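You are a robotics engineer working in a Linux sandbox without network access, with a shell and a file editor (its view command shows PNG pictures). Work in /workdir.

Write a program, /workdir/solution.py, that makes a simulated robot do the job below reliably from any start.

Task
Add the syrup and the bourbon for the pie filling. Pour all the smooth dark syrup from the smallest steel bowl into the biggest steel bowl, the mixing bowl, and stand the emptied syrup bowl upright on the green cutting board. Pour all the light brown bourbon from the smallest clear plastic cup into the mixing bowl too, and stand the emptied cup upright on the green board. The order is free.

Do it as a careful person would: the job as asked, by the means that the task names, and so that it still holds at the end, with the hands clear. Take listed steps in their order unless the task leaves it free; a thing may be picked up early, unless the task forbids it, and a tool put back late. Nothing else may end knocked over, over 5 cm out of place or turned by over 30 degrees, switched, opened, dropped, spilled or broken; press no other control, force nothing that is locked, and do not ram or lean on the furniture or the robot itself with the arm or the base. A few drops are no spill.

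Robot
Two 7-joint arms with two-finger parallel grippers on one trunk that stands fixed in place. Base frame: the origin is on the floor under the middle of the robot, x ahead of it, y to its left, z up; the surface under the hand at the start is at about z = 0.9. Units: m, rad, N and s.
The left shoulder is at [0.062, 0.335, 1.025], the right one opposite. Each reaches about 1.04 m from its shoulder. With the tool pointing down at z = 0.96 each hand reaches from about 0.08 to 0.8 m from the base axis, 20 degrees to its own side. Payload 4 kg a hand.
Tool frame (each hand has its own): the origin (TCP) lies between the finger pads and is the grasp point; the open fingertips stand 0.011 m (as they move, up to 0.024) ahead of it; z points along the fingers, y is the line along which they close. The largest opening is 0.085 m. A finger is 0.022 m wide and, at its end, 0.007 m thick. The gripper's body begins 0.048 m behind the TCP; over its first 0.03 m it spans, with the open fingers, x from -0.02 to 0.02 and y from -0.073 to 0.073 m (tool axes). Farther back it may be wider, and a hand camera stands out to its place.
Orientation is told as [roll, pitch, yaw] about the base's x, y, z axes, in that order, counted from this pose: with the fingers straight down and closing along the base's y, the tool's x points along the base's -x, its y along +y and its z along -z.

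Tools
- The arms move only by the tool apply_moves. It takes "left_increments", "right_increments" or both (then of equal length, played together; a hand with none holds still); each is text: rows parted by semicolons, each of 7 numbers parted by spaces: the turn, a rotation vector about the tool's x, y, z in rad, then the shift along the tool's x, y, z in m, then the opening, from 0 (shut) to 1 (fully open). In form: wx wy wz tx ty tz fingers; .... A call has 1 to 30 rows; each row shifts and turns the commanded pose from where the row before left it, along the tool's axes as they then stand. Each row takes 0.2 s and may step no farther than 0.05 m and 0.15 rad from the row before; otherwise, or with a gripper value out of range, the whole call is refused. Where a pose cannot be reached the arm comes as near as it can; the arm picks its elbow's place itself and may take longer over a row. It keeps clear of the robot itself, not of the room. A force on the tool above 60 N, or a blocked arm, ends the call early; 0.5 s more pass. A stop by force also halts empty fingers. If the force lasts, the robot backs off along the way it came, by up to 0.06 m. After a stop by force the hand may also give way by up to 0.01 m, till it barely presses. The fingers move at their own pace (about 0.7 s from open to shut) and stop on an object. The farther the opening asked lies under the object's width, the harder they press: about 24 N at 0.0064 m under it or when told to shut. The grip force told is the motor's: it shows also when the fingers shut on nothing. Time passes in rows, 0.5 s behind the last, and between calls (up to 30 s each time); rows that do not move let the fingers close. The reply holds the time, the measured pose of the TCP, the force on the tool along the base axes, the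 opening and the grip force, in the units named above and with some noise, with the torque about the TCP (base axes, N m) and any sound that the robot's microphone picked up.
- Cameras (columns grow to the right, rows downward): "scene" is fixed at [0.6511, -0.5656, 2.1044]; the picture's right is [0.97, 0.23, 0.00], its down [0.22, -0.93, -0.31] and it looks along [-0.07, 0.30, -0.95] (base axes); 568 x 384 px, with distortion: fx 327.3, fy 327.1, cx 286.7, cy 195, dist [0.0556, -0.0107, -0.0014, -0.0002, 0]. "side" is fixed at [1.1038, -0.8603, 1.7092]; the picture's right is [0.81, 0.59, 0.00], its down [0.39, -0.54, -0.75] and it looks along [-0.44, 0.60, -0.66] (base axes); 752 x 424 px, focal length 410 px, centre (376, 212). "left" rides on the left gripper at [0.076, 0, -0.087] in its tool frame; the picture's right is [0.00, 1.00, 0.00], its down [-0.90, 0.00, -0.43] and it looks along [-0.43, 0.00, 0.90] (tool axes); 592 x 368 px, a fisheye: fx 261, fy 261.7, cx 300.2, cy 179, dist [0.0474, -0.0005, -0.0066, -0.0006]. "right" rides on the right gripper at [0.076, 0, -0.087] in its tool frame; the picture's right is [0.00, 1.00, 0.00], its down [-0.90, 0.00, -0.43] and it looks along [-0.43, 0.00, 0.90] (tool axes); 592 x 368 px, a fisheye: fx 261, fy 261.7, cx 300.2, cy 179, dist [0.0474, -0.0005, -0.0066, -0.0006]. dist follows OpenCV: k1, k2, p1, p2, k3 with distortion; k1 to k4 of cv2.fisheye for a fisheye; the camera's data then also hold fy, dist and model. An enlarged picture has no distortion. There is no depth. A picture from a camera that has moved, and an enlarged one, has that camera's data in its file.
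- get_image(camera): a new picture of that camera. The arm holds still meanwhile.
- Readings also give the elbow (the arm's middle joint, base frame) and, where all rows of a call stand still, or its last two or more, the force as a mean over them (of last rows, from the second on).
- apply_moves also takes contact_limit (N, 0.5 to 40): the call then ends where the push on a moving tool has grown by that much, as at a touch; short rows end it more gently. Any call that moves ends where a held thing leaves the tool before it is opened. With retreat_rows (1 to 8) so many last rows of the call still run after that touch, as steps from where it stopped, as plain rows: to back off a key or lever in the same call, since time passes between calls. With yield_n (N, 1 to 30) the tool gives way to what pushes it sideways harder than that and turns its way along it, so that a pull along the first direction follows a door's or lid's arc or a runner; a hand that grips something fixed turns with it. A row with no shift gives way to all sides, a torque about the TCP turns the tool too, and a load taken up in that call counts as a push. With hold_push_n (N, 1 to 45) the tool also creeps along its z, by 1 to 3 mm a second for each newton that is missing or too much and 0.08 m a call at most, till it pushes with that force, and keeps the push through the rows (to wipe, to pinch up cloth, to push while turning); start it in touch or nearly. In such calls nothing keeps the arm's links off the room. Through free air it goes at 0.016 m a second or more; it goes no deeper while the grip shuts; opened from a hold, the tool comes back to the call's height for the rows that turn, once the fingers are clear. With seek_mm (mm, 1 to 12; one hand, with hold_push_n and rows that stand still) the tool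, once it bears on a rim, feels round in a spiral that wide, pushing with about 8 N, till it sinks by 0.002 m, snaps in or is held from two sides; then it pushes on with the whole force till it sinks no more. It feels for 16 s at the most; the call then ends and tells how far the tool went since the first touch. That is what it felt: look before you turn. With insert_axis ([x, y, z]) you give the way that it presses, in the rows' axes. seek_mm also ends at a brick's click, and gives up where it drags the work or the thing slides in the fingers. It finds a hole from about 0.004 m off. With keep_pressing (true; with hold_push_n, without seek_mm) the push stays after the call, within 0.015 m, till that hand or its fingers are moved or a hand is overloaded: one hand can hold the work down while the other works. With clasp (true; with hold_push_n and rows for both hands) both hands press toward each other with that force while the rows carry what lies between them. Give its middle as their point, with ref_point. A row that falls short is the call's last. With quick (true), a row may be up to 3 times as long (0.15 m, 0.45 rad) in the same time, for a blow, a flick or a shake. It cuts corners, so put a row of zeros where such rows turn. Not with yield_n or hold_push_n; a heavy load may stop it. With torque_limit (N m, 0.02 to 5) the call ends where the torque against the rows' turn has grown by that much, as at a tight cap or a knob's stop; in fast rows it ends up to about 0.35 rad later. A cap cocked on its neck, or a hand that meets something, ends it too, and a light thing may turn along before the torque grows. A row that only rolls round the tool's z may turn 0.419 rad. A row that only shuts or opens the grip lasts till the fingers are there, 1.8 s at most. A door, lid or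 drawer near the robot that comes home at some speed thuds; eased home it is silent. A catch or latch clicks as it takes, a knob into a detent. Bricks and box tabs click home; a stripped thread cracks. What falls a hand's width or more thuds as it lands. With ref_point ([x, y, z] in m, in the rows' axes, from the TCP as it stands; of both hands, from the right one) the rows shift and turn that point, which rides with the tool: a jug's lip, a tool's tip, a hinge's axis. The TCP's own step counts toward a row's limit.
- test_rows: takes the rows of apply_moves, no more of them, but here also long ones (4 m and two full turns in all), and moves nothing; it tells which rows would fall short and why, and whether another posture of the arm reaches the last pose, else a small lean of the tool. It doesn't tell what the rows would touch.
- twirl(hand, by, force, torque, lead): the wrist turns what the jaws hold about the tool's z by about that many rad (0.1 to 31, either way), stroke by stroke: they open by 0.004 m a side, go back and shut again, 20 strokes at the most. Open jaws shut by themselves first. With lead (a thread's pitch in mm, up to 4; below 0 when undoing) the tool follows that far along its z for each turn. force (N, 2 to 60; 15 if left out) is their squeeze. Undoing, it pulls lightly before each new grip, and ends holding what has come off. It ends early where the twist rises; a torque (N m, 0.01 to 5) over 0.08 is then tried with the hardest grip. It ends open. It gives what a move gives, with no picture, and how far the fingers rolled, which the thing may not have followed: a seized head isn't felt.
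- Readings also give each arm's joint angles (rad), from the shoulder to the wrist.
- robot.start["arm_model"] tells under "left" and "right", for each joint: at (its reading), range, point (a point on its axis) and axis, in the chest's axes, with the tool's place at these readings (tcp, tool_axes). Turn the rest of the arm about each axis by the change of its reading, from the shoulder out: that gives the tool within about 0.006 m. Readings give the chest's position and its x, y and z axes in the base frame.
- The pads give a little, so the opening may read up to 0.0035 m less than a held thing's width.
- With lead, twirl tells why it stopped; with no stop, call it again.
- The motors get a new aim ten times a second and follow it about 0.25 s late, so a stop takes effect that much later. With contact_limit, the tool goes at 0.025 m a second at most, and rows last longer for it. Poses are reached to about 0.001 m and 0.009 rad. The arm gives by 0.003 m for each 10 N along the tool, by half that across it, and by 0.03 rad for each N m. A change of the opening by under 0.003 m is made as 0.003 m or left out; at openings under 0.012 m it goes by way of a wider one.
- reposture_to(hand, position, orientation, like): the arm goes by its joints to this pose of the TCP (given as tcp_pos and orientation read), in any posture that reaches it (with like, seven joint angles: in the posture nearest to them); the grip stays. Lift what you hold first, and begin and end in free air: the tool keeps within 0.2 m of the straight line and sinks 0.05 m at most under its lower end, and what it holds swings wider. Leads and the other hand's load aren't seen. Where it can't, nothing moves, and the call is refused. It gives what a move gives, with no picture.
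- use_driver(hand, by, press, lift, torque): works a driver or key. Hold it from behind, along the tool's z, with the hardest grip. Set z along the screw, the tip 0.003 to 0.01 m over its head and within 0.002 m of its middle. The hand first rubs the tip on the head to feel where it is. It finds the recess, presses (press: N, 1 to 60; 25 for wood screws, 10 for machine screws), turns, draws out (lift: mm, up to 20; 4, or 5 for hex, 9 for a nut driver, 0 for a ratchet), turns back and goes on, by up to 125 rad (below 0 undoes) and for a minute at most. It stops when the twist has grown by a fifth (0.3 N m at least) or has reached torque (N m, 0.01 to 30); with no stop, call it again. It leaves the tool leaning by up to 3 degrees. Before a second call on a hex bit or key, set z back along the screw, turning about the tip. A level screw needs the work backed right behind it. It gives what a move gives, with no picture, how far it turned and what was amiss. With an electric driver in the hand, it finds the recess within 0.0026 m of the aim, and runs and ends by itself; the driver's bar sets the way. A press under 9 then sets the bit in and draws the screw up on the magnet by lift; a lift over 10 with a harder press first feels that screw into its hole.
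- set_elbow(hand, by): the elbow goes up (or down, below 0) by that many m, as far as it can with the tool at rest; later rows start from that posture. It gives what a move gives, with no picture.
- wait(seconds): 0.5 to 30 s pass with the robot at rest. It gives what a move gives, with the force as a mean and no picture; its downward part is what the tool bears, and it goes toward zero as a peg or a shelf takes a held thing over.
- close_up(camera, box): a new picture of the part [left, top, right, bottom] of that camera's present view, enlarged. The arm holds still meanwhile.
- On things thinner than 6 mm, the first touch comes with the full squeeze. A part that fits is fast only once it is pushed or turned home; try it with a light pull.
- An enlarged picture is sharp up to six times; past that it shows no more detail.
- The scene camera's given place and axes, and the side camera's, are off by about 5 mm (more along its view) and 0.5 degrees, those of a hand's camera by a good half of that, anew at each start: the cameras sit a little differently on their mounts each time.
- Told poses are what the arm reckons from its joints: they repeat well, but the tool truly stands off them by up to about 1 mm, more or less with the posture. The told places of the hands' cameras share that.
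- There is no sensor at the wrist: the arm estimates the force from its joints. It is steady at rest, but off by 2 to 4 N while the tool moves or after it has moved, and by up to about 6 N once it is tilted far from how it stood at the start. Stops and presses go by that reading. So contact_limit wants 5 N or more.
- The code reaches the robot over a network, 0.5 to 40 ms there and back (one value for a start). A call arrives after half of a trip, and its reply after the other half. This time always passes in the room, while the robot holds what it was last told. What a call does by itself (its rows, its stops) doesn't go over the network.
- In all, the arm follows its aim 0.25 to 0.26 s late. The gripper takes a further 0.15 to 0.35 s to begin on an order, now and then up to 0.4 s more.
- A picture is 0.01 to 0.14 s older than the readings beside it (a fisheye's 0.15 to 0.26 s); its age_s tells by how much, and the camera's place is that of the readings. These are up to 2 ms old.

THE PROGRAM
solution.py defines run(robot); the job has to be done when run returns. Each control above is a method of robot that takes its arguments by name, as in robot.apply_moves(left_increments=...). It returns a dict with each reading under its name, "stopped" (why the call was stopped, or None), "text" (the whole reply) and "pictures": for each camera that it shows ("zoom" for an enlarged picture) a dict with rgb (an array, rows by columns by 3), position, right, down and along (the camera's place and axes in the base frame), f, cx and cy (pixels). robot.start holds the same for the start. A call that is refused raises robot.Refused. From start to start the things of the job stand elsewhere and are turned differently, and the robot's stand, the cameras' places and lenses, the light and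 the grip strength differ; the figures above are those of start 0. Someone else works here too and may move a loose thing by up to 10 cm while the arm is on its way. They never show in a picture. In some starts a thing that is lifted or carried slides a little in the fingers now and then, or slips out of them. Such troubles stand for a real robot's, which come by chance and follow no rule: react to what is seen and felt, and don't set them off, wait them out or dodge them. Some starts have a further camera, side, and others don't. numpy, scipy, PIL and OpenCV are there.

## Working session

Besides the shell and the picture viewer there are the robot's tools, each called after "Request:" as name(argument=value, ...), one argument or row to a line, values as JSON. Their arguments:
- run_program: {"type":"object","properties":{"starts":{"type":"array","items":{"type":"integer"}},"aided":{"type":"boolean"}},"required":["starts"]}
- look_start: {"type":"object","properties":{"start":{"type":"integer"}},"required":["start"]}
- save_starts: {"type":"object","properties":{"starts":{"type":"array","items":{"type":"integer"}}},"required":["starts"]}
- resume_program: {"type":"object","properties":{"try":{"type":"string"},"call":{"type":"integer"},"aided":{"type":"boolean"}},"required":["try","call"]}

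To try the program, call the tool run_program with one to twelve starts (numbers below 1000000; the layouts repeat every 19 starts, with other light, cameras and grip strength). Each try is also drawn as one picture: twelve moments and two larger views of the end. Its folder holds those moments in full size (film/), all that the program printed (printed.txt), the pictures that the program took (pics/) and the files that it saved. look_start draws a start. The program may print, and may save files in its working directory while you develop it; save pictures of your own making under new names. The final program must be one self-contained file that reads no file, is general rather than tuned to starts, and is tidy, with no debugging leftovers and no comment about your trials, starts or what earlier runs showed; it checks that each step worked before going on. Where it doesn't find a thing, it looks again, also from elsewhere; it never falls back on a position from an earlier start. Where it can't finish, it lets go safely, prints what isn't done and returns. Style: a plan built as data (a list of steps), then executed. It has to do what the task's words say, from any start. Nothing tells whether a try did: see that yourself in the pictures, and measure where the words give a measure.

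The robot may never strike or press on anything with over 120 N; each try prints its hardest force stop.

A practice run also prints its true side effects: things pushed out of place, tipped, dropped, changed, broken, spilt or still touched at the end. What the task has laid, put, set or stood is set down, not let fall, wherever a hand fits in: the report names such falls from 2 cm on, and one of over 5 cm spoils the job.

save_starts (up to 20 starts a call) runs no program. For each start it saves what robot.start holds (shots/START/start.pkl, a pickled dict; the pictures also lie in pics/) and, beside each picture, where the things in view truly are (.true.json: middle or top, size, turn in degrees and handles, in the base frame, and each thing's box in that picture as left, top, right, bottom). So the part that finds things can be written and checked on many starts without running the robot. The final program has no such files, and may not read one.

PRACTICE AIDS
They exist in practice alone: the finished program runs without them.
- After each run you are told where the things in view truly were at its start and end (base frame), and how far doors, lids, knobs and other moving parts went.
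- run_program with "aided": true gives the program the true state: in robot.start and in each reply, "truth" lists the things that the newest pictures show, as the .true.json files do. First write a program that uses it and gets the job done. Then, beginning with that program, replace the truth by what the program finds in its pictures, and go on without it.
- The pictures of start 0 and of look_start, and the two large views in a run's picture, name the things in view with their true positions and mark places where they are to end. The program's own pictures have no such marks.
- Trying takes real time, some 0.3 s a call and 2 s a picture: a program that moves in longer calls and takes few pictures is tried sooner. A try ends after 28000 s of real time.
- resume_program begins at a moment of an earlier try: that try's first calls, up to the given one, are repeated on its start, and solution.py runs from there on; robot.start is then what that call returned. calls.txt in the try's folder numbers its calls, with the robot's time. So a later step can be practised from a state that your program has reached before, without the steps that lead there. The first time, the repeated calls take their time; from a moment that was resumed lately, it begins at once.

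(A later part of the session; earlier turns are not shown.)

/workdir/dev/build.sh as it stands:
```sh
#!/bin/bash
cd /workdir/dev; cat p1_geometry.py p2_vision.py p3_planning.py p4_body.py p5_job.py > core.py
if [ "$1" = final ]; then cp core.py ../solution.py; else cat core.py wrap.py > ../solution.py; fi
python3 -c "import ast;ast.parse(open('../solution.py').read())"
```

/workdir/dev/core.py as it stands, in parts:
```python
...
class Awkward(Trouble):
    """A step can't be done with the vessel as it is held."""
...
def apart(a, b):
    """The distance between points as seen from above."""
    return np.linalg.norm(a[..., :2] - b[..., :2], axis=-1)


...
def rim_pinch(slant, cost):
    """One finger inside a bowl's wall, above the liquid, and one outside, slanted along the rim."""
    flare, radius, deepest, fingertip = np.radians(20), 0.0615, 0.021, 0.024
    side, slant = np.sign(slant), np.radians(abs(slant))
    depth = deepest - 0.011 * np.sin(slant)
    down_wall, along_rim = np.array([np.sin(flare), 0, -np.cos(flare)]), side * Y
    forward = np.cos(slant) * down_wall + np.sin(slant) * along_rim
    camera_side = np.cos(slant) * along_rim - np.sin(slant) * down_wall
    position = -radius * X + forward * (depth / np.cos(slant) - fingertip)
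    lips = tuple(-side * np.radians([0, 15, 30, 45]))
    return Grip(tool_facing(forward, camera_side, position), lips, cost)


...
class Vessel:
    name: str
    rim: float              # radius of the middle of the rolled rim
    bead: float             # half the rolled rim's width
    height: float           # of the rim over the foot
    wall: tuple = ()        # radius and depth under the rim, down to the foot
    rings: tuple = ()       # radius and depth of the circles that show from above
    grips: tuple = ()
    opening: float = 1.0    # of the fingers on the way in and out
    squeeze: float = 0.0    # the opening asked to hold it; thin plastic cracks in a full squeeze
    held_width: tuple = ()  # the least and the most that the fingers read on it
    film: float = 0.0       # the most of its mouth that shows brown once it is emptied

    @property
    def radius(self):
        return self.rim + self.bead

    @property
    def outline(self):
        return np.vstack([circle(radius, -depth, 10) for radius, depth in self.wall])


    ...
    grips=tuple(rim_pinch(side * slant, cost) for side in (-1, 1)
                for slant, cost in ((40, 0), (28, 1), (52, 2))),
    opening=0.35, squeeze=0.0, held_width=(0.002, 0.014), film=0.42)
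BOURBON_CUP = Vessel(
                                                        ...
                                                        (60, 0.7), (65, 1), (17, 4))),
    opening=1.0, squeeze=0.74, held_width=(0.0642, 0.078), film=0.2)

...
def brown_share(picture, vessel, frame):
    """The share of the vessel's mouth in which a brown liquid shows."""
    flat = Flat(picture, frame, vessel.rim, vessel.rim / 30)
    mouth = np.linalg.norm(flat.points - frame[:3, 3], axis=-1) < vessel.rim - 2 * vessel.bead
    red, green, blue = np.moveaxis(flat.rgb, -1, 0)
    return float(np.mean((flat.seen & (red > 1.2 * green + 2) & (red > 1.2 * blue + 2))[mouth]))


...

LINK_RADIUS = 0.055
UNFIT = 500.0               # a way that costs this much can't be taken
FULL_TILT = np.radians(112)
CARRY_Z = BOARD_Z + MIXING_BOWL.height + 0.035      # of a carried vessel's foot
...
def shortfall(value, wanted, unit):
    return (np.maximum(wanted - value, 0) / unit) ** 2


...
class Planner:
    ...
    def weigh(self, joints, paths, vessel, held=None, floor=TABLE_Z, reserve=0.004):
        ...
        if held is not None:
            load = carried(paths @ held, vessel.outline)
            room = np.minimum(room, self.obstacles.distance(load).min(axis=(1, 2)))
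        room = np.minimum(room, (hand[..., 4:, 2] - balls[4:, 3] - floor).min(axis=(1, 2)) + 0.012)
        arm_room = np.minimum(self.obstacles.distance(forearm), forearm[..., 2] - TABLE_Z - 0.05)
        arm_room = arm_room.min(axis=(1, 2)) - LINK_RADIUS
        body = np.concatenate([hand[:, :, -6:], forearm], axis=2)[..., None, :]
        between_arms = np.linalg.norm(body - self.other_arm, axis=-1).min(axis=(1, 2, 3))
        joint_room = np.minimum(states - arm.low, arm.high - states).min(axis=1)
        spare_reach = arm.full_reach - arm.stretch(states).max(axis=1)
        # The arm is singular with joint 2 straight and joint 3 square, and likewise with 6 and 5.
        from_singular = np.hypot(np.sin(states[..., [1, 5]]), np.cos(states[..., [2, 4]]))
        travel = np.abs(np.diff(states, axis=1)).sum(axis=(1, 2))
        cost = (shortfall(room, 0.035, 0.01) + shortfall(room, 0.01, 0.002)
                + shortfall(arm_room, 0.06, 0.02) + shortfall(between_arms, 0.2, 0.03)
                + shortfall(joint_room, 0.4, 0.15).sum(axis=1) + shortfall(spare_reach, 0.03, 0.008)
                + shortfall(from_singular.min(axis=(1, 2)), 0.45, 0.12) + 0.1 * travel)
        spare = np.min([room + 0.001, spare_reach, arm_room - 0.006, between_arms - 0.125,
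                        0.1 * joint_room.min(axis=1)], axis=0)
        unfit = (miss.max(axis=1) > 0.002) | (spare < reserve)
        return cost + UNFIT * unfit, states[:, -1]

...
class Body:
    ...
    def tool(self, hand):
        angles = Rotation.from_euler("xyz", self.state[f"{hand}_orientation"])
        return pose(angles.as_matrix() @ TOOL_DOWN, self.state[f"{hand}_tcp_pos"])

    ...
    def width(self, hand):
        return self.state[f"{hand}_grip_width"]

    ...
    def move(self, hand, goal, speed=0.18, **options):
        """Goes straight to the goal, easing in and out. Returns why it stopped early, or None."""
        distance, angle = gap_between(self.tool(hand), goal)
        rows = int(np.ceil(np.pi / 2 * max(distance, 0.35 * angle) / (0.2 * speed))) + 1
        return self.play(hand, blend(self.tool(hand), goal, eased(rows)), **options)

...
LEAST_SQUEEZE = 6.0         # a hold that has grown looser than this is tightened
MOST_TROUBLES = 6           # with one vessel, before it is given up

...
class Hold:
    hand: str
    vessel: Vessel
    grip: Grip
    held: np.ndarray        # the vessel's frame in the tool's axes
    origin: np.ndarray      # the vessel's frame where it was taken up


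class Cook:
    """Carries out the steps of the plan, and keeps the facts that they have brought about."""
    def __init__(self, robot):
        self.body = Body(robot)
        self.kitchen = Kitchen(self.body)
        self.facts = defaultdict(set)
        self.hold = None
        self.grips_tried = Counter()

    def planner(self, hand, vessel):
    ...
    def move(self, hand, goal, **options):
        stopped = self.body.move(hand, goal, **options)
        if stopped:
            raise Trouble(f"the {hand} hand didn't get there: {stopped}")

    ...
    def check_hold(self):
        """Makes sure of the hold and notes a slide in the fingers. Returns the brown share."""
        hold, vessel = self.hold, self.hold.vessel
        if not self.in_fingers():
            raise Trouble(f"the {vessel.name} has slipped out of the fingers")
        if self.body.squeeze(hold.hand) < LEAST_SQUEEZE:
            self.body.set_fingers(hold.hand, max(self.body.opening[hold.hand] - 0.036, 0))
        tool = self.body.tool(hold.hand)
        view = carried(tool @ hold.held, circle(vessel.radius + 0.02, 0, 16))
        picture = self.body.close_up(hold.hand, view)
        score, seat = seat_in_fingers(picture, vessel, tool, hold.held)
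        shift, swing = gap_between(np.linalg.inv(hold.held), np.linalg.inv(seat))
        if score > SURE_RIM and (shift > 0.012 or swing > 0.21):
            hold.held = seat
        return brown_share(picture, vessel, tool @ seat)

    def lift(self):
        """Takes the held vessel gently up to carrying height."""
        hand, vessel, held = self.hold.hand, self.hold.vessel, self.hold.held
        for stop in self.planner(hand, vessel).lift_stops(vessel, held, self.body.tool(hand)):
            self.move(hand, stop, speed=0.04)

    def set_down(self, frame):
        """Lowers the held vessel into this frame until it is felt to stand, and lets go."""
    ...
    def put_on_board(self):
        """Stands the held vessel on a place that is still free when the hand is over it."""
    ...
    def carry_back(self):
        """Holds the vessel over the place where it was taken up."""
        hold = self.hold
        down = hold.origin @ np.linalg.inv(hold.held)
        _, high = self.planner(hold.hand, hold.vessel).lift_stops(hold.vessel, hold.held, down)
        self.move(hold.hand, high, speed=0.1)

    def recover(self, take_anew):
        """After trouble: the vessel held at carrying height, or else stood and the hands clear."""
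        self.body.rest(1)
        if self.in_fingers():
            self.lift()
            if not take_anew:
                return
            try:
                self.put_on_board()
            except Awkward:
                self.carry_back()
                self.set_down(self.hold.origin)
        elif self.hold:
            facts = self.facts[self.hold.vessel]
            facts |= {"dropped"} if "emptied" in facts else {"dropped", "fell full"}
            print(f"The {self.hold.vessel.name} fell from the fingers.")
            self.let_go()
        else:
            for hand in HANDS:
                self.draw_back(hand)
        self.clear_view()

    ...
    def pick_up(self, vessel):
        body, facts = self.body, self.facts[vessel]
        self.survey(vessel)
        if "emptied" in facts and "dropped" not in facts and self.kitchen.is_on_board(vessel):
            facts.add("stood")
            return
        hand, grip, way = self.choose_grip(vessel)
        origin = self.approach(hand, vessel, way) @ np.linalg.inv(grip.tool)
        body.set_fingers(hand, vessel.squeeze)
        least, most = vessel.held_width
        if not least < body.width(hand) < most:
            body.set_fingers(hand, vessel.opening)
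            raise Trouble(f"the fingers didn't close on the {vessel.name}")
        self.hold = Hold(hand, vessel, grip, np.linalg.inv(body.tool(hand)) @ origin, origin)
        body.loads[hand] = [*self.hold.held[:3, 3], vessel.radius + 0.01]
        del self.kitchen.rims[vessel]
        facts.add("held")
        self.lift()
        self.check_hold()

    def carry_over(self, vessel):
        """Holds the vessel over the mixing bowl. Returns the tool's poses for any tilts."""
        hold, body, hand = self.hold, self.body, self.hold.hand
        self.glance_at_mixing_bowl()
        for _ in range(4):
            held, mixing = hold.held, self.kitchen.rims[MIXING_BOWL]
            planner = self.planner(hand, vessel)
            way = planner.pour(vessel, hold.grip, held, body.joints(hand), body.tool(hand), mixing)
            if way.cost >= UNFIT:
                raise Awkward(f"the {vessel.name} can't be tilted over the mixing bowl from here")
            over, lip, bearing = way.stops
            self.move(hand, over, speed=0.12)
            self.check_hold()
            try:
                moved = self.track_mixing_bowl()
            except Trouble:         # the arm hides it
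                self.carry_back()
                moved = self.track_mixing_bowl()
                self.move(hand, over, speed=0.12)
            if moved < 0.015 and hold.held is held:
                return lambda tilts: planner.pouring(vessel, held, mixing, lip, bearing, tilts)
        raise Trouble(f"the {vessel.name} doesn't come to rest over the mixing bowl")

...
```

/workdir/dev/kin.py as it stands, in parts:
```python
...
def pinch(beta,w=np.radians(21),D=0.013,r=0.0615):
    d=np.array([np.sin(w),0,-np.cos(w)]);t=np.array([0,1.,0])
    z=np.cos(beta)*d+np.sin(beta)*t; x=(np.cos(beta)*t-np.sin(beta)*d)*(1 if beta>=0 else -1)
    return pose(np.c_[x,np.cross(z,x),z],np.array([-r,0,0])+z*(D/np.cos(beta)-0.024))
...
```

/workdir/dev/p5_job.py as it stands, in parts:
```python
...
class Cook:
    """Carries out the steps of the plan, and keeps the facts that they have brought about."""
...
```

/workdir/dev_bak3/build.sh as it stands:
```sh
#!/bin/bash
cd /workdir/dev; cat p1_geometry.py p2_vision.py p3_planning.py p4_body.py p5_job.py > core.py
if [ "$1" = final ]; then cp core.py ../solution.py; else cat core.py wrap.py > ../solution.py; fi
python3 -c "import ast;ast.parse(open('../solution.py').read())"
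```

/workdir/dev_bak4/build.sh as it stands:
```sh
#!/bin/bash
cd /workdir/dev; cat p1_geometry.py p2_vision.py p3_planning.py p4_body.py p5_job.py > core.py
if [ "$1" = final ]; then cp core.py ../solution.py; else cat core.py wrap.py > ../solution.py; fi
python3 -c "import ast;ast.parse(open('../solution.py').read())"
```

View /tmp/a.png

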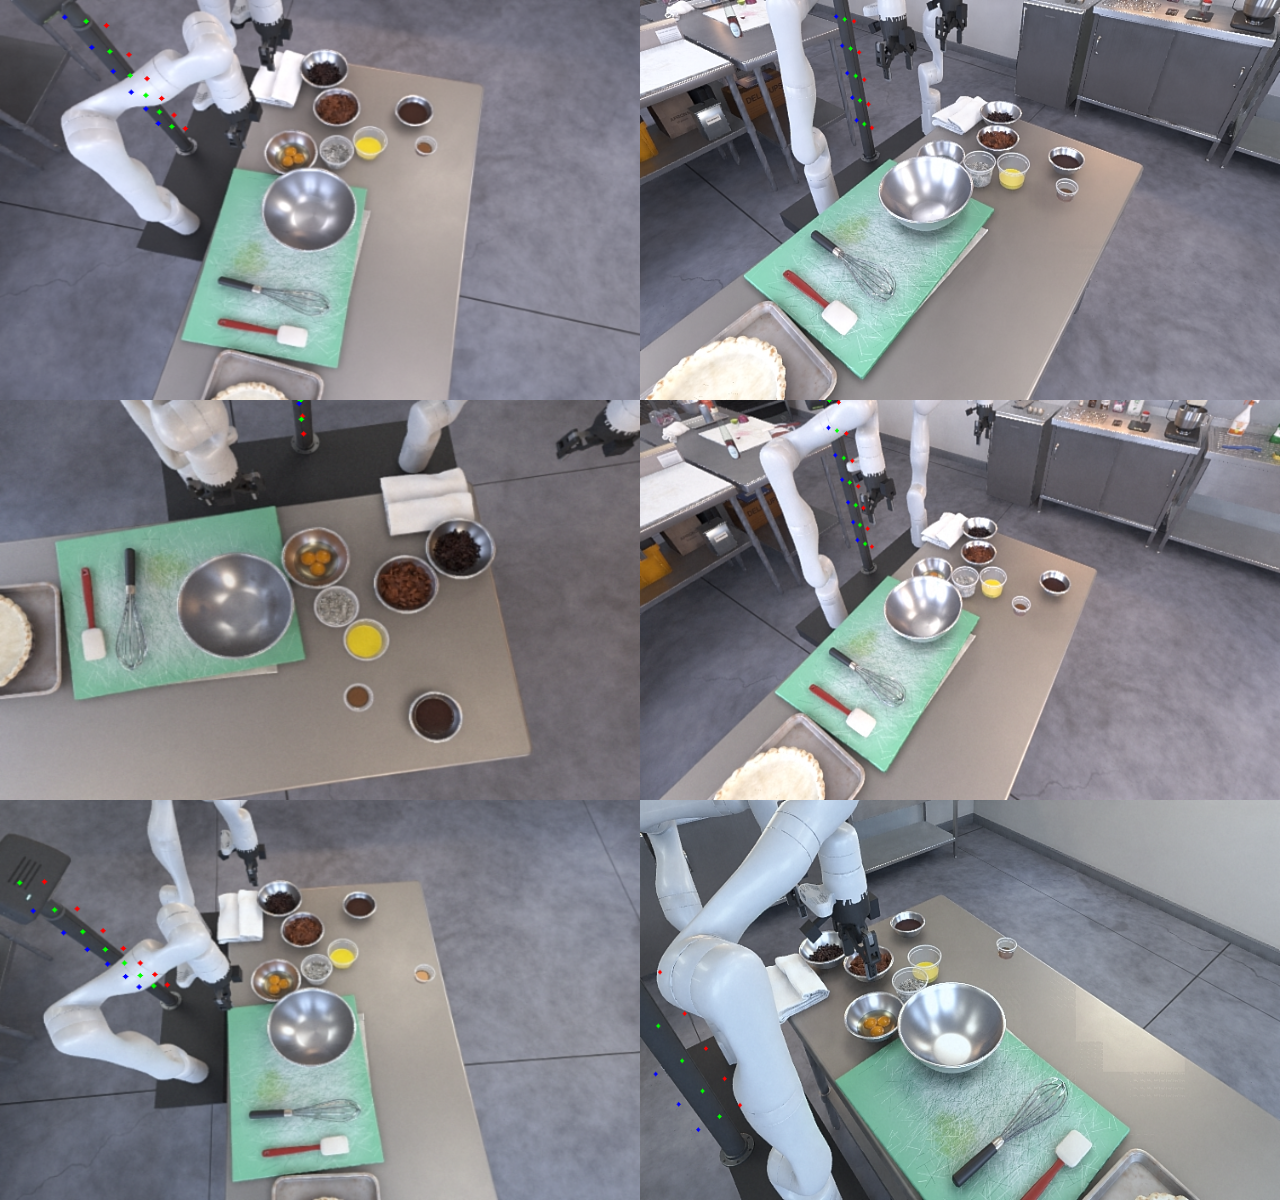

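```bash
cd /workdir/dev; python - <<'E'
def sub(p,old,new):
    s=open(p).read(); assert s.count(old)==1,(p,old); open(p,'w').write(s.replace(old,new))
sub('p1_geometry.py','''    """One finger inside a bowl's wall, above the liquid, and one outside, slanted along the rim."""
    flare, radius, deepest, fingertip = np.radians(20), 0.0615, 0.021, 0.024
    side, slant = np.sign(slant), np.radians(abs(slant))
    depth = deepest - 0.011 * np.sin(slant)
''','''    """One finger inside a bowl's wall and one outside, slanted along the rim.

    Most of each pad lies on the wall, since the full bowl levers itself out of a shallow pinch.
    """
    flare, radius, pad_depth, pad_ahead = np.radians(20), 0.0615, 0.01, 0.005
    side, slant = np.sign(slant), np.radians(abs(slant))
''')
sub('p1_geometry.py','''    position = -radius * X + forward * (depth / np.cos(slant) - fingertip)
''','''    position = -radius * X + pad_depth * down_wall - pad_ahead * forward
''')
sub('p1_geometry.py','(52, 2))','(50, 2))')
sub('p1_geometry.py','''    film: float = 0.0 ''','''    give: float = 0.0       # how far the fingers may close on it before that tells of a slide
    film: float = 0.0 ''')
sub('p1_geometry.py','held_width=(0.002, 0.014), film','held_width=(0.002, 0.014), give=0.0012, film')
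sub('p1_geometry.py','held_width=(0.0642, 0.078), film','held_width=(0.0642, 0.078), give=0.004, film')
sub('p3_planning.py','''LINK_RADIUS = 0.055
''','''LINK_RADIUS = 0.055
MAST = np.array([-0.05, 0.0])       # where the robot's trunk rises between its arms
''')
sub('p3_planning.py','''        joint_room = np.minimum(states''','''        to_mast = apart(body, MAST).min(axis=(1, 2, 3))
        joint_room = np.minimum(states''')
sub('p3_planning.py','''                + shortfall(from_singular.min(axis=(1, 2)), 0.45, 0.12) + 0.1 * travel)
''','''                + shortfall(from_singular.min(axis=(1, 2)), 0.45, 0.12)
                + shortfall(to_mast, 0.16, 0.025) + 0.1 * travel)
''')
sub('p3_planning.py','''                        0.1 * joint_room.min(axis=1)], axis=0)''','''                        to_mast - 0.085, 0.1 * joint_room.min(axis=1)], axis=0)''')
p='p5_job.py'
sub(p,'''MOST_TROUBLES = 6 ''','''MOST_NEW_HOLDS = 2          # that are taken on one vessel because it slid
MOST_TROUBLES = 6 ''')
sub(p,'''    origin: np.ndarray      # the vessel's frame where it was taken up
''','''    origin: np.ndarray      # the vessel's frame where it was taken up
    width: float            # what the fingers read when they closed
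    slid: bool = False
''')
sub(p,'''        self.grips_tried = Counter()
''','''        self.grips_tried, self.new_holds = Counter(), Counter()
''')
sub(p,'''            hold.held = seat
        return brown_share(picture, vessel, tool @ seat)
''','''            hold.held, hold.slid = seat, True
        hold.slid |= hold.width - self.body.width(hold.hand) > vessel.give
        return brown_share(picture, vessel, tool @ seat)

    def check_hold_for_pouring(self):
        """The same, but a full vessel that has slid is to be stood and taken anew."""
        self.check_hold()
        vessel = self.hold.vessel
        if (self.hold.slid and "emptied" not in self.facts[vessel]
                and self.new_holds[vessel] < MOST_NEW_HOLDS):
            self.new_holds[vessel] += 1
            raise Awkward(f"the {vessel.name} has slid in the fingers")
''')
sub(p,'''    def recover(self, take_anew):''','''    def put_aside(self):
        """Stands the held vessel back in its place if it is still there, else on the board."""
        hold = self.hold
        if apart((self.body.tool(hold.hand) @ hold.held)[:3, 3], hold.origin[:3, 3]) > 0.15:
            with suppress(Awkward):
                return self.put_on_board()
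        self.carry_back()
        self.set_down(hold.origin)

    def recover(self, take_anew):''')
sub(p,'''            try:
                self.put_on_board()
            except Awkward:
                self.carry_back()
                self.set_down(self.hold.origin)
''','''            self.put_aside()
''')
sub(p,'''        self.hold = Hold(hand, vessel, grip, np.linalg.inv(body.tool(hand)) @ origin, origin)
        body.loads[hand] = [*self.hold.held[:3, 3], vessel.radius + 0.01]
''','''        held = np.linalg.inv(body.tool(hand)) @ origin
        self.hold = Hold(hand, vessel, grip, held, origin, body.width(hand))
        body.loads[hand] = [*held[:3, 3], vessel.radius + 0.01]
''')
sub(p,'''        self.lift()
        self.check_hold()
''','''        self.lift()
        self.check_hold_for_pouring()
''')
sub(p,'''            self.move(hand, over, speed=0.12)
            self.check_hold()
''','''            self.move(hand, over, speed=0.12)
            self.check_hold_for_pouring()
''')
E
./build.sh; awk 'length>100' core.py; nproc; for a in "0 1 2 3 4" "5 6 7 8 9" "10 11 12 13 14" "15 16 17 18"; do python t_plan.py $a > "/tmp/plan_${a// /_}.txt" & done; wait; cat /tmp/plan_*.txt | sort -n
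```

```text
2
0 l0 pick 0.2 pour 3.1 stand 0.5 at [-0.18 -0.16] room 33 (8s) | l0 pick 0.1 pour 3.2 stand 0.7 at [-0.22  0.05] room 44 (6s)
1 l0 pick 0.1 pour 3.0 stand 0.5 at [-0.18 -0.16] room 33 (7s) | r2 pick 2.2 pour 3.4 stand 1.4 at [-0.22  0.05] room 44 (7s)
2 l0 pick 0.1 pour 3.0 stand 1.5 at [-0.23  0.06] room 26 (7s) | l0 pick 0.1 pour 3.2 stand 0.4 at [-0.22 -0.2 ] room 36 (8s)
3 l0 pick 0.1 pour 3.1 stand 0.5 at [-0.18 -0.16] room 33 (6s) | r4 pick 8.1 pour 3.3 stand 1.1 at [-0.22  0.05] room 44 (3s)
4 l0 pick 0.3 pour 3.2 stand 1.8 at [-0.23  0.06] room 26 (9s) | r1 pick 0.5 pour 3.6 stand 0.5 at [-0.18 -0.15] room 47 (3s)
5 l0 pick 0.2 pour 3.1 stand 0.3 at [-0.19 -0.17] room 36 (6s) | r0 pick 0.1 pour 3.4 stand 6.4 at [ 0.13 -0.41] room 19 (5s)
6 l0 pick 0.1 pour 3.0 stand 0.3 at [-0.19 -0.17] room 36 (6s) | l0 pick 0.1 pour 3.0 stand 1.3 at [-0.23  0.02] room 40 (4s)
7 l0 pick 0.1 pour 3.0 stand 0.5 at [-0.19 -0.16] room 33 (6s) | r5 pick 1.6 pour 3.5 stand 0.6 at [-0.22  0.05] room 44 (8s)
8 l0 pick 0.1 pour 3.0 stand 0.4 at [-0.19 -0.17] room 36 (9s) | r5 pick 1.5 pour 3.6 stand 1.2 at [-0.22  0.05] room 44 (7s)
9 l0 pick 0.2 pour 3.1 stand 1.6 at [-0.23  0.06] room 26 (8s) | r1 pick 0.8 pour 3.3 stand 0.7 at [-0.18 -0.15] room 47 (6s)
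10 l0 pick 0.2 pour 3.0 stand 0.5 at [-0.18 -0.16] room 33 (8s) | l3 pick 4.2 pour 3.1 stand 2.4 at [-0.23 -0.02] room 40 (4s)
11 l0 pick 0.2 pour 3.0 stand 0.4 at [-0.19 -0.17] room 36 (10s) | r0 pick 5.2 pour 3.4 stand 2.3 at [-0.22  0.05] room 44 (5s)
12 l0 pick 0.2 pour 3.1 stand 0.3 at [-0.19 -0.17] room 36 (7s) | r3 pick 4.9 pour 3.2 stand 8.3 at [-0.23 -0.35] room 18 (5s)
13 l0 pick 0.1 pour 3.0 stand 0.4 at [-0.19 -0.17] room 36 (9s) | r2 pick 0.4 pour 3.4 stand 2.0 at [-0.22  0.05] room 44 (6s)
14 l0 pick 0.1 pour 3.0 stand 1.5 at [-0.23  0.06] room 26 (4s) | l0 pick 0.1 pour 3.2 stand 0.4 at [-0.22 -0.2 ] room 36 (4s)
15 l0 pick 0.1 pour 3.0 stand 1.7 at [-0.23  0.04] room 25 (6s) | r2 pick 1.6 pour 4.4 stand 0.7 at [-0.14 -0.18] room 48 (5s)
16 l0 pick 0.6 pour 3.4 stand 0.2 at [-0.21 -0.16] room 45 (7s) | r1 pick 1.4 pour 3.3 stand 1.5 at [-0.22  0.04] room 44 (3s)
17 l0 pick 0.1 pour 3.0 stand 1.7 at [-0.23  0.04] room 25 (8s) | r1 pick 0.4 pour 3.6 stand 0.5 at [-0.18 -0.15] room 47 (5s)
18 l0 pick 0.1 pour 3.0 stand 0.5 at [-0.18 -0.16] room 33 (7s) | r2 pick 0.4 pour 3.4 stand 1.4 at [-0.22  0.05] room 44 (7s)
```

```bash
cd /workdir/dev; python - <<'E'
def sub(p,old,new):
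    s=open(p).read(); assert s.count(old)==1,(p,old); open(p,'w').write(s.replace(old,new))
sub('p5_job.py','''        """Stands the held vessel back in its place if it is still there, else on the board."""
        hold = self.hold
        if apart((self.body.tool(hold.hand) @ hold.held)[:3, 3], hold.origin[:3, 3]) > 0.15:
''','''        """Stands the held vessel on the board, or in its old place if it slid while over that."""
        hold = self.hold
        way_back = apart((self.body.tool(hold.hand) @ hold.held)[:3, 3], hold.origin[:3, 3])
        if not hold.slid or way_back > 0.15:
''')
E
./build.sh; cat > wrap3.py <<'E'

# ======== test hook: pretend slides (practice only)
_ch = Cook.check_hold_for_pouring; _cnt = Counter()
def _ch2(self):
    v = self.hold.vessel; _cnt[v] += 1
    if _cnt[v] in (1, 3): self.hold.slid = True
    return _ch(self)
Cook.check_hold_for_pouring = _ch2
E
cat wrap3.py >> ../solution.py
```

```text
(no output)
```

Request:
run_program(
  starts=[10,12,16,2],
  aided=true,
)

```text
start 10: the program ran to its end; ended at 490 s after 301 calls; force stops 0; side effects: none; picture: runs/033_start10/film.png
truly, at the start (base frame, m): syrup bowl middle [0.756, 0.299, 0.924], turned 135.0 degrees; mixing bowl middle [0.525, -0.248, 0.969], turned 90.0 degrees; green cutting board top [0.467, -0.414, 0.914], turned 90.0 degrees; portion cup middle [0.957, -0.044, 0.923], turned -10.0 degrees; chocolate chip bowl middle [0.438, 0.354, 0.929], turned 90.0 degrees; side towel middle [0.275, 0.301, 0.919], its own corners [[0.189, 0.183, 0.932], [0.227, 0.198, 0.925], [0.308, 0.196, 0.932], [0.302, 0.191, 0.927]], 15% lying open; pecan bowl middle [0.52, 0.195, 0.926], turned 90.0 degrees; egg bowl middle [0.408, -0.03, 0.929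], turned 90.0 degrees; egg yolk middle [0.396, -0.05, 0.909]; egg yolk middle [0.397, -0.009, 0.909]; egg yolk middle [0.432, -0.03, 0.909]; sugar cup middle [0.56, 0.002, 0.938], turned 90.0 degrees; butter cup middle [0.663, 0.063, 0.938], turned 90.0 degrees; cutting board middle [0.467, -0.414, 0.908], turned 92.0 degrees
truly, at the end (base frame, m): syrup bowl middle [0.338, -0.407, 0.939], turned 22.0 degrees; mixing bowl middle [0.525, -0.248, 0.969], turned 90.0 degrees; green cutting board top [0.467, -0.414, 0.914], turned 90.0 degrees; portion cup middle [0.292, -0.182, 0.938], turned -75.0 degrees; balloon whisk middle [0.479, -0.533, 0.942], turned -2.0 degrees; rubber spatula middle [0.471, -0.649, 0.92], turned 1.0 degrees; pastry shell middle [0.517, -0.937, 0.927], turned 90.0 degrees; tart dish middle [0.517, -0.937, 0.922], turned 90.0 degrees
Trouble in the step 'pick up the syrup bowl': the syrup bowl has slid in the fingers.
Trouble in the step 'pour the syrup into the mixing bowl': the syrup bowl has slid in the fingers.
Trouble in the step 'pick up the bourbon cup': the bourbon cup has slid in the fingers.
Trouble in the step 'pick up the bourbon cup': the bourbon cup is no longer where it was.
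Trouble in the step 'pour the bourbon into the mixing bowl': the bourbon cup has slid in the fingers.
The job is done.

start 12: the program ran to its end; ended at 475 s after 284 calls; force stops 0; side effects: none; picture: runs/033_start12/film.png
truly, at the start (base frame, m): syrup bowl middle [0.834, 0.28, 0.924], turned -33.0 degrees; mixing bowl middle [0.525, -0.198, 0.969], turned 90.0 degrees; green cutting board top [0.467, -0.364, 0.914], turned 90.0 degrees; portion cup middle [0.997, -0.172, 0.923], turned -143.0 degrees; egg bowl middle [0.408, 0.02, 0.929], turned 90.0 degrees; egg yolk middle [0.397, 0.041, 0.909]; egg yolk middle [0.432, 0.02, 0.909]; egg yolk middle [0.396, 0.0, 0.909]; pecan bowl middle [0.52, 0.245, 0.926], turned 90.0 degrees; sugar cup middle [0.56, 0.052, 0.938], turned 90.0 degrees; side towel middle [0.275, 0.351, 0.919], its own corners [[0.189, 0.233, 0.932], [0.226, 0.248, 0.925], [0.308, 0.246, 0.932], [0.302, 0.242, 0.927]], 15% lying open; cutting board middle [0.467, -0.364, 0.908], turned 92.0 degrees; non-slip mat middle [0.514, -0.335, 0.901], turned 91.0 degrees
truly, at the end (base frame, m): syrup bowl middle [0.294, -0.29, 0.939], turned -90.0 degrees; mixing bowl middle [0.525, -0.198, 0.969], turned 90.0 degrees; green cutting board top [0.467, -0.364, 0.914], turned 90.0 degrees; portion cup middle [0.303, -0.147, 0.938], turned -25.0 degrees; rubber spatula middle [0.472, -0.599, 0.92], turned 2.0 degrees; balloon whisk middle [0.479, -0.483, 0.942], turned -2.0 degrees; pastry shell middle [0.517, -0.887, 0.927], turned 90.0 degrees; tart dish middle [0.517, -0.887, 0.922], turned 90.0 degrees; sheet pan middle [0.517, -0.905, 0.913], turned 87.0 degrees
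Trouble in the step 'pick up the syrup bowl': the syrup bowl has slid in the fingers.
Trouble in the step 'pour the syrup into the mixing bowl': the syrup bowl has slid in the fingers.
Trouble in the step 'pick up the bourbon cup': the bourbon cup has slid in the fingers.
Trouble in the step 'pour the bourbon into the mixing bowl': the bourbon cup has slid in the fingers.
The job is done.

start 16: the program ran to its end; ended at 468 s after 281 calls; force stops 0; side effects: none; picture: runs/033_start16/film.png
truly, at the start (base frame, m): syrup bowl middle [0.801, 0.197, 0.924], turned 47.0 degrees; mixing bowl middle [0.575, -0.298, 0.969], turned 90.0 degrees; green cutting board top [0.517, -0.464, 0.914], turned 90.0 degrees; portion cup middle [0.98, -0.231, 0.923], turned -37.0 degrees; side towel middle [0.325, 0.251, 0.919], its own corners [[0.239, 0.133, 0.932], [0.277, 0.148, 0.925], [0.358, 0.146, 0.932], [0.352, 0.141, 0.927]], 15% lying open; chocolate chip bowl middle [0.488, 0.304, 0.929], turned 90.0 degrees; pecan bowl middle [0.57, 0.145, 0.926], turned 90.0 degrees; egg bowl middle [0.458, -0.08, 0.929], turned 90.0 degrees; egg yolk middle [0.446, -0.1, 0.909]; egg yolk middle [0.447, -0.059, 0.909]; egg yolk middle [0.482, -0.08, 0.909]
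truly, at the end (base frame, m): syrup bowl middle [0.36, -0.445, 0.939], turned 1.0 degrees; mixing bowl middle [0.575, -0.298, 0.969], turned 90.0 degrees; green cutting board top [0.517, -0.464, 0.914], turned 90.0 degrees; portion cup middle [0.346, -0.25, 0.938], turned -102.0 degrees; balloon whisk middle [0.529, -0.583, 0.942], turned -2.0 degrees; rubber spatula middle [0.521, -0.699, 0.92], turned 1.0 degrees
Trouble in the step 'pick up the syrup bowl': the syrup bowl has slid in the fingers.
Trouble in the step 'pour the syrup into the mixing bowl': the syrup bowl has slid in the fingers.
Trouble in the step 'pick up the bourbon cup': the bourbon cup has slid in the fingers.
Trouble in the step 'pour the bourbon into the mixing bowl': the bourbon cup has slid in the fingers.
The job is done.

start 2: the program ran to its end; ended at 489 s after 293 calls; force stops 0; side effects: none; picture: runs/033_start2/film.png
truly, at the start (base frame, m): syrup bowl middle [0.746, 0.35, 0.924], turned 180.0 degrees; mixing bowl middle [0.475, -0.248, 0.969], turned 90.0 degrees; green cutting board top [0.417, -0.414, 0.914], turned 90.0 degrees; portion cup middle [0.869, 0.031, 0.923], turned -50.0 degrees; pecan bowl middle [0.47, 0.195, 0.926], turned 90.0 degrees; egg bowl middle [0.358, -0.03, 0.929], turned 90.0 degrees; egg yolk middle [0.347, -0.009, 0.909]; egg yolk middle [0.346, -0.05, 0.909]; sugar cup middle [0.51, 0.002, 0.938], turned 90.0 degrees; egg yolk middle [0.382, -0.03, 0.909]; side towel middle [0.225, 0.301, 0.919], its own corners [[0.139, 0.183, 0.932], [0.176, 0.198, 0.925], [0.258, 0.196, 0.932], [0.252, 0.192, 0.927]], 15% lying open; chocolate chip bowl middle [0.388, 0.354, 0.929], turned 90.0 degrees; butter cup middle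 [0.613, 0.063, 0.938], turned 90.0 degrees; cutting board middle [0.417, -0.414, 0.908], turned 92.0 degrees; non-slip mat middle [0.464, -0.385, 0.901], turned 91.0 degrees
truly, at the end (base frame, m): syrup bowl middle [0.235, -0.289, 0.939], turned 41.0 degrees; mixing bowl middle [0.475, -0.248, 0.969], turned 90.0 degrees; green cutting board top [0.417, -0.414, 0.914], turned 90.0 degrees; portion cup middle [0.251, -0.435, 0.938], turned -111.0 degrees; rubber spatula middle [0.422, -0.649, 0.92], turned 2.0 degrees; balloon whisk middle [0.429, -0.533, 0.942], turned -2.0 degrees; pastry shell middle [0.467, -0.937, 0.927], turned 90.0 degrees; tart dish middle [0.467, -0.937, 0.922], turned 90.0 degrees; sheet pan middle [0.467, -0.955, 0.913], turned 87.0 degrees
Trouble in the step 'pick up the syrup bowl': the syrup bowl has slid in the fingers.
Trouble in the step 'pour the syrup into the mixing bowl': the syrup bowl has slid in the fingers.
Trouble in the step 'pick up the bourbon cup': the bourbon cup has slid in the fingers.
Trouble in the step 'pour the bourbon into the mixing bowl': the bourbon cup has slid in the fingers.
The job is done.
```

```bash
cd /workdir/runs; for s in 10 12 16 2; do echo == $s; grep -h "grip \|held .* syrup\|fingers .* 0.0 w\|TRUTH\|call " 033_start$s/log.txt | grep -v "touch" | cut -c1-170 | sed 's/est-true.*gap/gap/; s/tcp \[[^]]*\]//'| head -26; done | head -64; grep -n -B8 -A6 "no longer where" 033_start10/log.txt | cut -c1-200
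```

```text
== 10
  22.5 grip syrup bowl left 0 cost 0.2 [ 0.69 -0.03 -0.72] [0.11, 0.16, -0.08, 1.57, 0.19, 0.66, 0.26]
  48.2 fingers 29 left 0.0 w 0.0064 force 35.8  [('syrup bowl', [0.755, 0.298, 0.925], 1)]
  56.1 held 32 syrup bowl score 0.78 w (0.0064, 36.1) lean exp 0 est 1 true 1 exp-true [0.2, 3.6, -0.5] gap 1 mm 0 deg
  63.7 held 38 syrup bowl score 0.77 w (0.0064, 35.7) lean exp 0 est 1 true 1 exp-true [0.4, 3.2, -0.1] gap 2 mm 1 deg
  79.4 grip syrup bowl left 1 cost 1.1 [ 0.56 -0.02 -0.83] [0.02, 0.27, -0.19, 1.32, 0.16, 0.97, 0.46]
 103.6 fingers 66 left 0.0 w 0.0052 force 34.5  [('syrup bowl', [0.755, 0.297, 0.925], 1)]
 111.5 held 69 syrup bowl score 0.80 w (0.0052, 34.3) lean exp 0 est 0 true 2 exp-true [0.2, 2.4, -0.2] gap 2 mm 0 deg
 121.7 held 73 syrup bowl score 0.75 w (0.0052, 34.3) lean exp 0 est 3 true 1 exp-true [1.9, 1.8, -1.1] gap 3 mm 3 deg
 135.1 held 83 syrup bowl score 0.72 w (0.0052, 33.9) lean exp 0 est 0 true 1 exp-true [3.3, -1.0, -0.7] gap 1 mm 0 deg
 159.2 grip syrup bowl left 2 cost 2.2 [ 0.07 -0.79 -0.6 ] [0.69, 0.34, -0.55, 1.49, -0.23, 0.48, 0.95]
 182.2   TRUTH moved syrup bowl [0.338, -0.408, 0.939] -> [0.335, -0.407, 0.94] 2
 183.2 fingers 113 left 0.0 w 0.0076 force 36.0  [('syrup bowl', [0.335, -0.407, 0.94], 2)]
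 190.5 held 116 syrup bowl score 0.66 w (0.0076, 35.7) lean exp 0 est 4 true 2 exp-true [1.4, -0.8, -1.4] gap 6 mm 4 deg
 193.9 held 119 syrup bowl score 0.59 w (0.0076, 35.6) lean exp 0 est 2 true 2 exp-true [2.2, 0.1, -0.6] gap 2 mm 2 deg
 209.9 held 124 syrup bowl score 0.73 w (0.0076, 35.8) lean exp 112 est 112 true 111 exp-true [-1.0, -2.0, -1.0] gap 6 mm 0 deg
 216.2 held 126 syrup bowl score 0.58 w (0.0071, 35.9) lean exp 0 est 1 true 1 exp-true [1.8, -0.2, -1.4] gap 2 mm 1 deg
 223.9 held 133 syrup bowl score 0.67 w (0.0071, 35.6) lean exp 0 est 1 true 2 exp-true [1.8, -1.0, -1.4] gap 1 mm 0 deg
 243.1 grip bourbon cup left 3 cost 4.9 [ 0.84 -0.34 -0.42] [0.36, 0.71, -0.05, 1.01, 0.09, 0.29, -0.06]
 267.9   TRUTH moved portion cup [0.957, -0.044, 0.923] -> [0.959, -0.042, 0.923] 0
 302.4 grip bourbon cup right 1 cost 5.6 [ 0.78  0.26 -0.57] [0.27, 0.74, -0.11, 0.79, 0.11, 0.65, -0.04]
 328.4 grip bourbon cup left 3 cost 5.0 [ 0.84 -0.34 -0.42] [0.36, 0.71, -0.05, 1.01, 0.09, 0.3, -0.06]
 351.5   TRUTH moved portion cup [0.958, -0.042, 0.923] -> [0.961, -0.039, 0.923] 0
 397.3 grip bourbon cup left 0 cost 0.2 [ 0.35 -0.61 -0.71] [1.44, 0.04, 0.15, 1.71, 0.28, 0.64, -0.41]
== 12
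  21.4 grip syrup bowl left 0 cost 0.2 [ 0.65 -0.24 -0.72] [-0.31, 0.35, -0.42, 1.34, -0.12, 0.74, 0.89]
  47.2   TRUTH moved syrup bowl [0.834, 0.28, 0.924] -> [0.828, 0.277, 0.925] 1
  48.2 fingers 30 left 0.0 w 0.0059 force 38.7  [('syrup bowl', [0.828, 0.277, 0.925], 1)]
  55.9 held 33 syrup bowl score 0.78 w (0.0059, 39.1) lean exp 0 est 1 true 2 exp-true [1.4, 2.6, -0.8] gap 1 mm 1 deg
  63.6 held 39 syrup bowl score 0.76 w (0.0059, 39.9) lean exp 0 est 4 true 1 exp-true [1.7, 2.6, -0.7] gap 1 mm 4 deg
  80.7 grip syrup bowl left 3 cost 0.1 [ 0.69 -0.05 -0.72] [-0.16, 0.32, -0.15, 1.35, -0.05, 0.71, -0.37]
 102.8   TRUTH moved syrup bowl [0.828, 0.277, 0.924] -> [0.825, 0.283, 0.925] 1
 103.9 fingers 67 left 0.0 w 0.0065 force 39.7  [('syrup bowl', [0.825, 0.283, 0.925], 1)]
 111.8 held 70 syrup bowl score 0.77 w (0.0065, 39.7) lean exp 0 est 0 true 1 exp-true [0.0, -3.3, -0.4] gap 5 mm 0 deg
 120.1 held 74 syrup bowl score 0.76 w (0.0065, 39.7) lean exp 1 est 1 true 1 exp-true [-3.1, -0.4, -0.1] gap 4 mm 1 deg
 133.2 held 84 syrup bowl score 0.81 w (0.0065, 39.2) lean exp 0 est 1 true 1 exp-true [-2.3, -1.5, -0.7] gap 4 mm 1 deg
 152.1 grip syrup bowl left 1 cost 1.6 [-0.19 -0.52 -0.83] [0.57, 0.51, -0.67, 1.06, -0.11, 1.25, 1.48]
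 179.7   TRUTH moved syrup bowl [0.304, -0.339, 0.939] -> [0.298, -0.336, 0.939] 1
 180.8 fingers 112 left 0.0 w 0.0057 force 38.3  [('syrup bowl', [0.298, -0.336, 0.939], 1)]
 188.0 held 115 syrup bowl score 0.73 w (0.0057, 38.5) lean exp 0 est 1 true 1 exp-true [2.1, -2.4, -1.5] gap 3 mm 1 deg
 195.7 held 119 syrup bowl score 0.77 w (0.0057, 38.9) lean exp 0 est 5 true 1 exp-true [1.7, 1.4, -1.9] gap 5 mm 6 deg
 211.6 held 124 syrup bowl score 0.69 w (0.0057, 38.2) lean exp 112 est 112 true 111 exp-true [-1.9, -1.5, -1.3] gap 3 mm 0 deg
 217.9 held 126 syrup bowl score 0.76 w (0.0057, 37.8) lean exp 0 est 6 true 1 exp-true [2.5, 1.9, -0.7] gap 5 mm 7 deg
 229.6 held 134 syrup bowl score 0.74 w (0.0057, 38.1) lean exp 0 est 1 true 1 exp-true [1.8, -2.8, -0.6] gap 3 mm 1 deg
 248.6 grip bourbon cup right 1 cost 5.0 [ 0.81  0.14 -0.57] [0.12, 0.74, -0.11, 0.8, 0.11, 0.65, -0.04]
 307.2 grip bourbon cup right 1 cost 5.3 [ 0.81  0.14 -0.57] [0.12, 0.74, -0.11, 0.79, 0.11, 0.65, -0.04]
 380.7 grip bourbon cup left 4 cost 2.7 [ 0.01 -0.5  -0.87] [1.04, 0.59, -0.31, 0.8, 0.02, 1.27, 0.31]
== 16
  23.0 grip syrup bowl left 0 cost 0.5 [ 0.36 -0.59 -0.72] [-0.57, 0.66, -0.81, 0.98, -0.18, 1.23, 1.54]
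  51.6   TRUTH moved syrup bowl [0.801, 0.197, 0.924] -> [0.797, 0.195, 0.925] 1
  52.6 fingers 31 left 0.0 w 0.0064 force 31.6  [('syrup bowl', [0.797, 0.195, 0.925], 1)]
  60.5 held 34 syrup bowl score 0.69 w (0.0064, 31.4) lean exp 0 est 0 true 1 exp-true [2.2, 0.8, -0.5] gap 1 mm 0 deg
  68.4 held 40 syrup bowl score 0.64 w (0.0064, 31.9) lean exp 0 est 1 true 1 exp-true [2.3, 0.5, -0.4] gap 5 mm 0 deg
  87.8 grip syrup bowl left 3 cost 0.1 [ 0.68 -0.13 -0.72] [-0.06, 0.28, -0.16, 1.42, -0.05, 0.69, -0.38]
 111.3   TRUTH moved syrup bowl [0.798, 0.195, 0.924] -> [0.794, 0.199, 0.925] 1
 112.3 fingers 68 left 0.0 w 0.0064 force 32.2  [('syrup bowl', [0.794, 0.199, 0.925], 1)]
 120.1 held 71 syrup bowl score 0.71 w (0.0064, 31.3) lean exp 0 est 0 true 1 exp-true [-0.8, -4.5, -0.1] gap 5 mm 0 deg
 127.8 held 75 syrup bowl score 0.75 w (0.0064, 31.8) lean exp 0 est 0 true 1 exp-true [-3.0, -3.5, -0.4] gap 4 mm 0 deg
 140.6 held 85 syrup bowl score 0.79 w (0.0064, 32.1) lean exp 0 est 1 true 1 exp-true [-3.8, -2.9, -0.6] gap 3 mm 1 deg
 159.3 grip syrup bowl left 2 cost 2.2 [ 0.06 -0.8  -0.6 ] [0.81, 0.44, -0.47, 1.34, -0.16, 0.53, 0.89]
 186.2   TRUTH moved syrup bowl [0.351, -0.454, 0.939] -> [0.347, -0.452, 0.94] 1
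 187.2 fingers 113 left 0.0 w 0.0077 force 31.2  [('syrup bowl', [0.347, -0.451, 0.94], 1)]
 194.5 held 116 syrup bowl score 0.59 w (0.0073, 31.5) lean exp 0 est 4 true 1 exp-true [0.6, -3.6, -0.5] gap 7 mm 4 deg
 198.1 held 119 syrup bowl score 0.55 w (0.0073, 32.1) lean exp 0 est 4 true 1 exp-true [1.8, -2.2, -0.6] gap 2 mm 4 deg
96- 302.4 measure 184 scene bourbon cup span 25 score 0.71 err [5.6, 5.7] brown 0.46
97- 302.4 board 186 slim 17921 bulky 7833 corners [[0.221, -0.122], [0.253, -0.734], [0.726, -0.708], [0.693, -0.097]]
98- 302.4 others [([0.522, 0.196], 0.08), ([0.414, -0.026], 0.088), ([0.44, 0.358], 0.088), ([0.564, 0.002], 0.06), ([0.668, 0.068], 0.058)]
99- 302.4 grip bourbon cup right 1 cost 5.6 [ 0.78  0.26 -0.57] [0.27, 0.74, -0.11, 0.79, 0.11, 0.65, -0.04]
100- 313.8 fingers 190 right 1.0 w 0.0853 force 0.1 tcp [0.8691, -0.0674, 1.17] []
101- 313.8 others [([0.522, 0.196], 0.08), ([0.414, -0.026], 0.088), ([0.44, 0.358], 0.088), ([0.564, 0.002], 0.06), ([0.668, 0.068], 0.058)]
102- 313.8 measure 192 right bourbon cup span 35 score 0.58 err [3.0, -0.9] brown 0.56
103- 317.9 measure 194 right bourbon cup span 20 score 0.47 err [1.6, 3.1] brown 0.38
104: 317.9 PRINT Trouble in the step 'pick up the bourbon cup': the bourbon cup is no longer where it was.
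105- 328.4 measure 200 scene mixing bowl span 25 score 0.79 err [6.6, 1.4] brown 0.24
106- 328.4 measure 202 scene syrup bowl span 25 score 0.78 err [7.1, -1.0] brown 0.23
107- 328.4 measure 204 scene bourbon cup span 25 score 0.71 err [5.6, 5.7] brown 0.46
108- 328.4 board 206 slim 17827 bulky 7723 corners [[0.221, -0.122], [0.254, -0.734], [0.726, -0.708], [0.693, -0.097]]
109- 328.4 others [([0.522, 0.196], 0.08), ([0.414, -0.026], 0.088), ([0.44, 0.358], 0.088), ([0.564, 0.002], 0.06), ([0.668, 0.068], 0.058)]
110- 328.4 grip bourbon cup left 3 cost 5.0 [ 0.84 -0.34 -0.42] [0.36, 0.71, -0.05, 1.01, 0.09, 0.3, -0.06]
```

```bash
cd /workdir/dev; ./build.sh final; cd ..; cmp solution.py dev/core.py && cp solution.py /tmp/solution_v3.py; rm -rf dev_bak5; cp -r dev dev_bak5; diff /tmp/solution_v2.py solution.py | grep '^>' | cut -c1-104
```

```text
>     """One finger inside a bowl's wall and one outside, slanted along the rim.
> 
>     Most of each pad lies on the wall, since the full bowl levers itself out of a shallow pinch.
>     """
>     flare, radius, pad_depth, pad_ahead = np.radians(20), 0.0615, 0.01, 0.005
>     position = -radius * X + pad_depth * down_wall - pad_ahead * forward
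>     give: float = 0.0       # how far the fingers may close on it before that tells of a slide
>                 for slant, cost in ((40, 0), (28, 1), (50, 2))),
>     opening=0.35, squeeze=0.0, held_width=(0.002, 0.014), give=0.0012, film=0.42)
>     opening=1.0, squeeze=0.74, held_width=(0.0642, 0.078), give=0.004, film=0.2)
> MAST = np.array([-0.05, 0.0])       # where the robot's trunk rises between its arms
>         to_mast = apart(body, MAST).min(axis=(1, 2, 3))
>                 + shortfall(from_singular.min(axis=(1, 2)), 0.45, 0.12)
>                 + shortfall(to_mast, 0.16, 0.025) + 0.1 * travel)
>                         to_mast - 0.085, 0.1 * joint_room.min(axis=1)], axis=0)
> MOST_NEW_HOLDS = 2          # that are taken on one vessel because it slid
>     width: float            # what the fingers read when they closed
>     slid: bool = False
>         self.grips_tried, self.new_holds = Counter(), Counter()
>             hold.held, hold.slid = seat, True
>         hold.slid |= hold.width - self.body.width(hold.hand) > vessel.give
>     def check_hold_for_pouring(self):
>         """The same, but a full vessel that has slid is to be stood and taken anew."""
>         self.check_hold()
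>         vessel = self.hold.vessel
>         if (self.hold.slid and "emptied" not in self.facts[vessel]
>                 and self.new_holds[vessel] < MOST_NEW_HOLDS):
>             self.new_holds[vessel] += 1
>             raise Awkward(f"the {vessel.name} has slid in the fingers")
> 
>     def put_aside(self):
>         """Stands the held vessel on the board, or in its old place if it slid while over that."""
>         hold = self.hold
>         way_back = apart((self.body.tool(hold.hand) @ hold.held)[:3, 3], hold.origin[:3, 3])
>         if not hold.slid or way_back > 0.15:
>             with suppress(Awkward):
>                 return self.put_on_board()
>         self.carry_back()
>         self.set_down(hold.origin)
> 
>             self.put_aside()
>         held = np.linalg.inv(body.tool(hand)) @ origin
>         self.hold = Hold(hand, vessel, grip, held, origin, body.width(hand))
>         body.loads[hand] = [*held[:3, 3], vessel.radius + 0.01]
>         self.check_hold_for_pouring()
>             self.check_hold_for_pouring()
```

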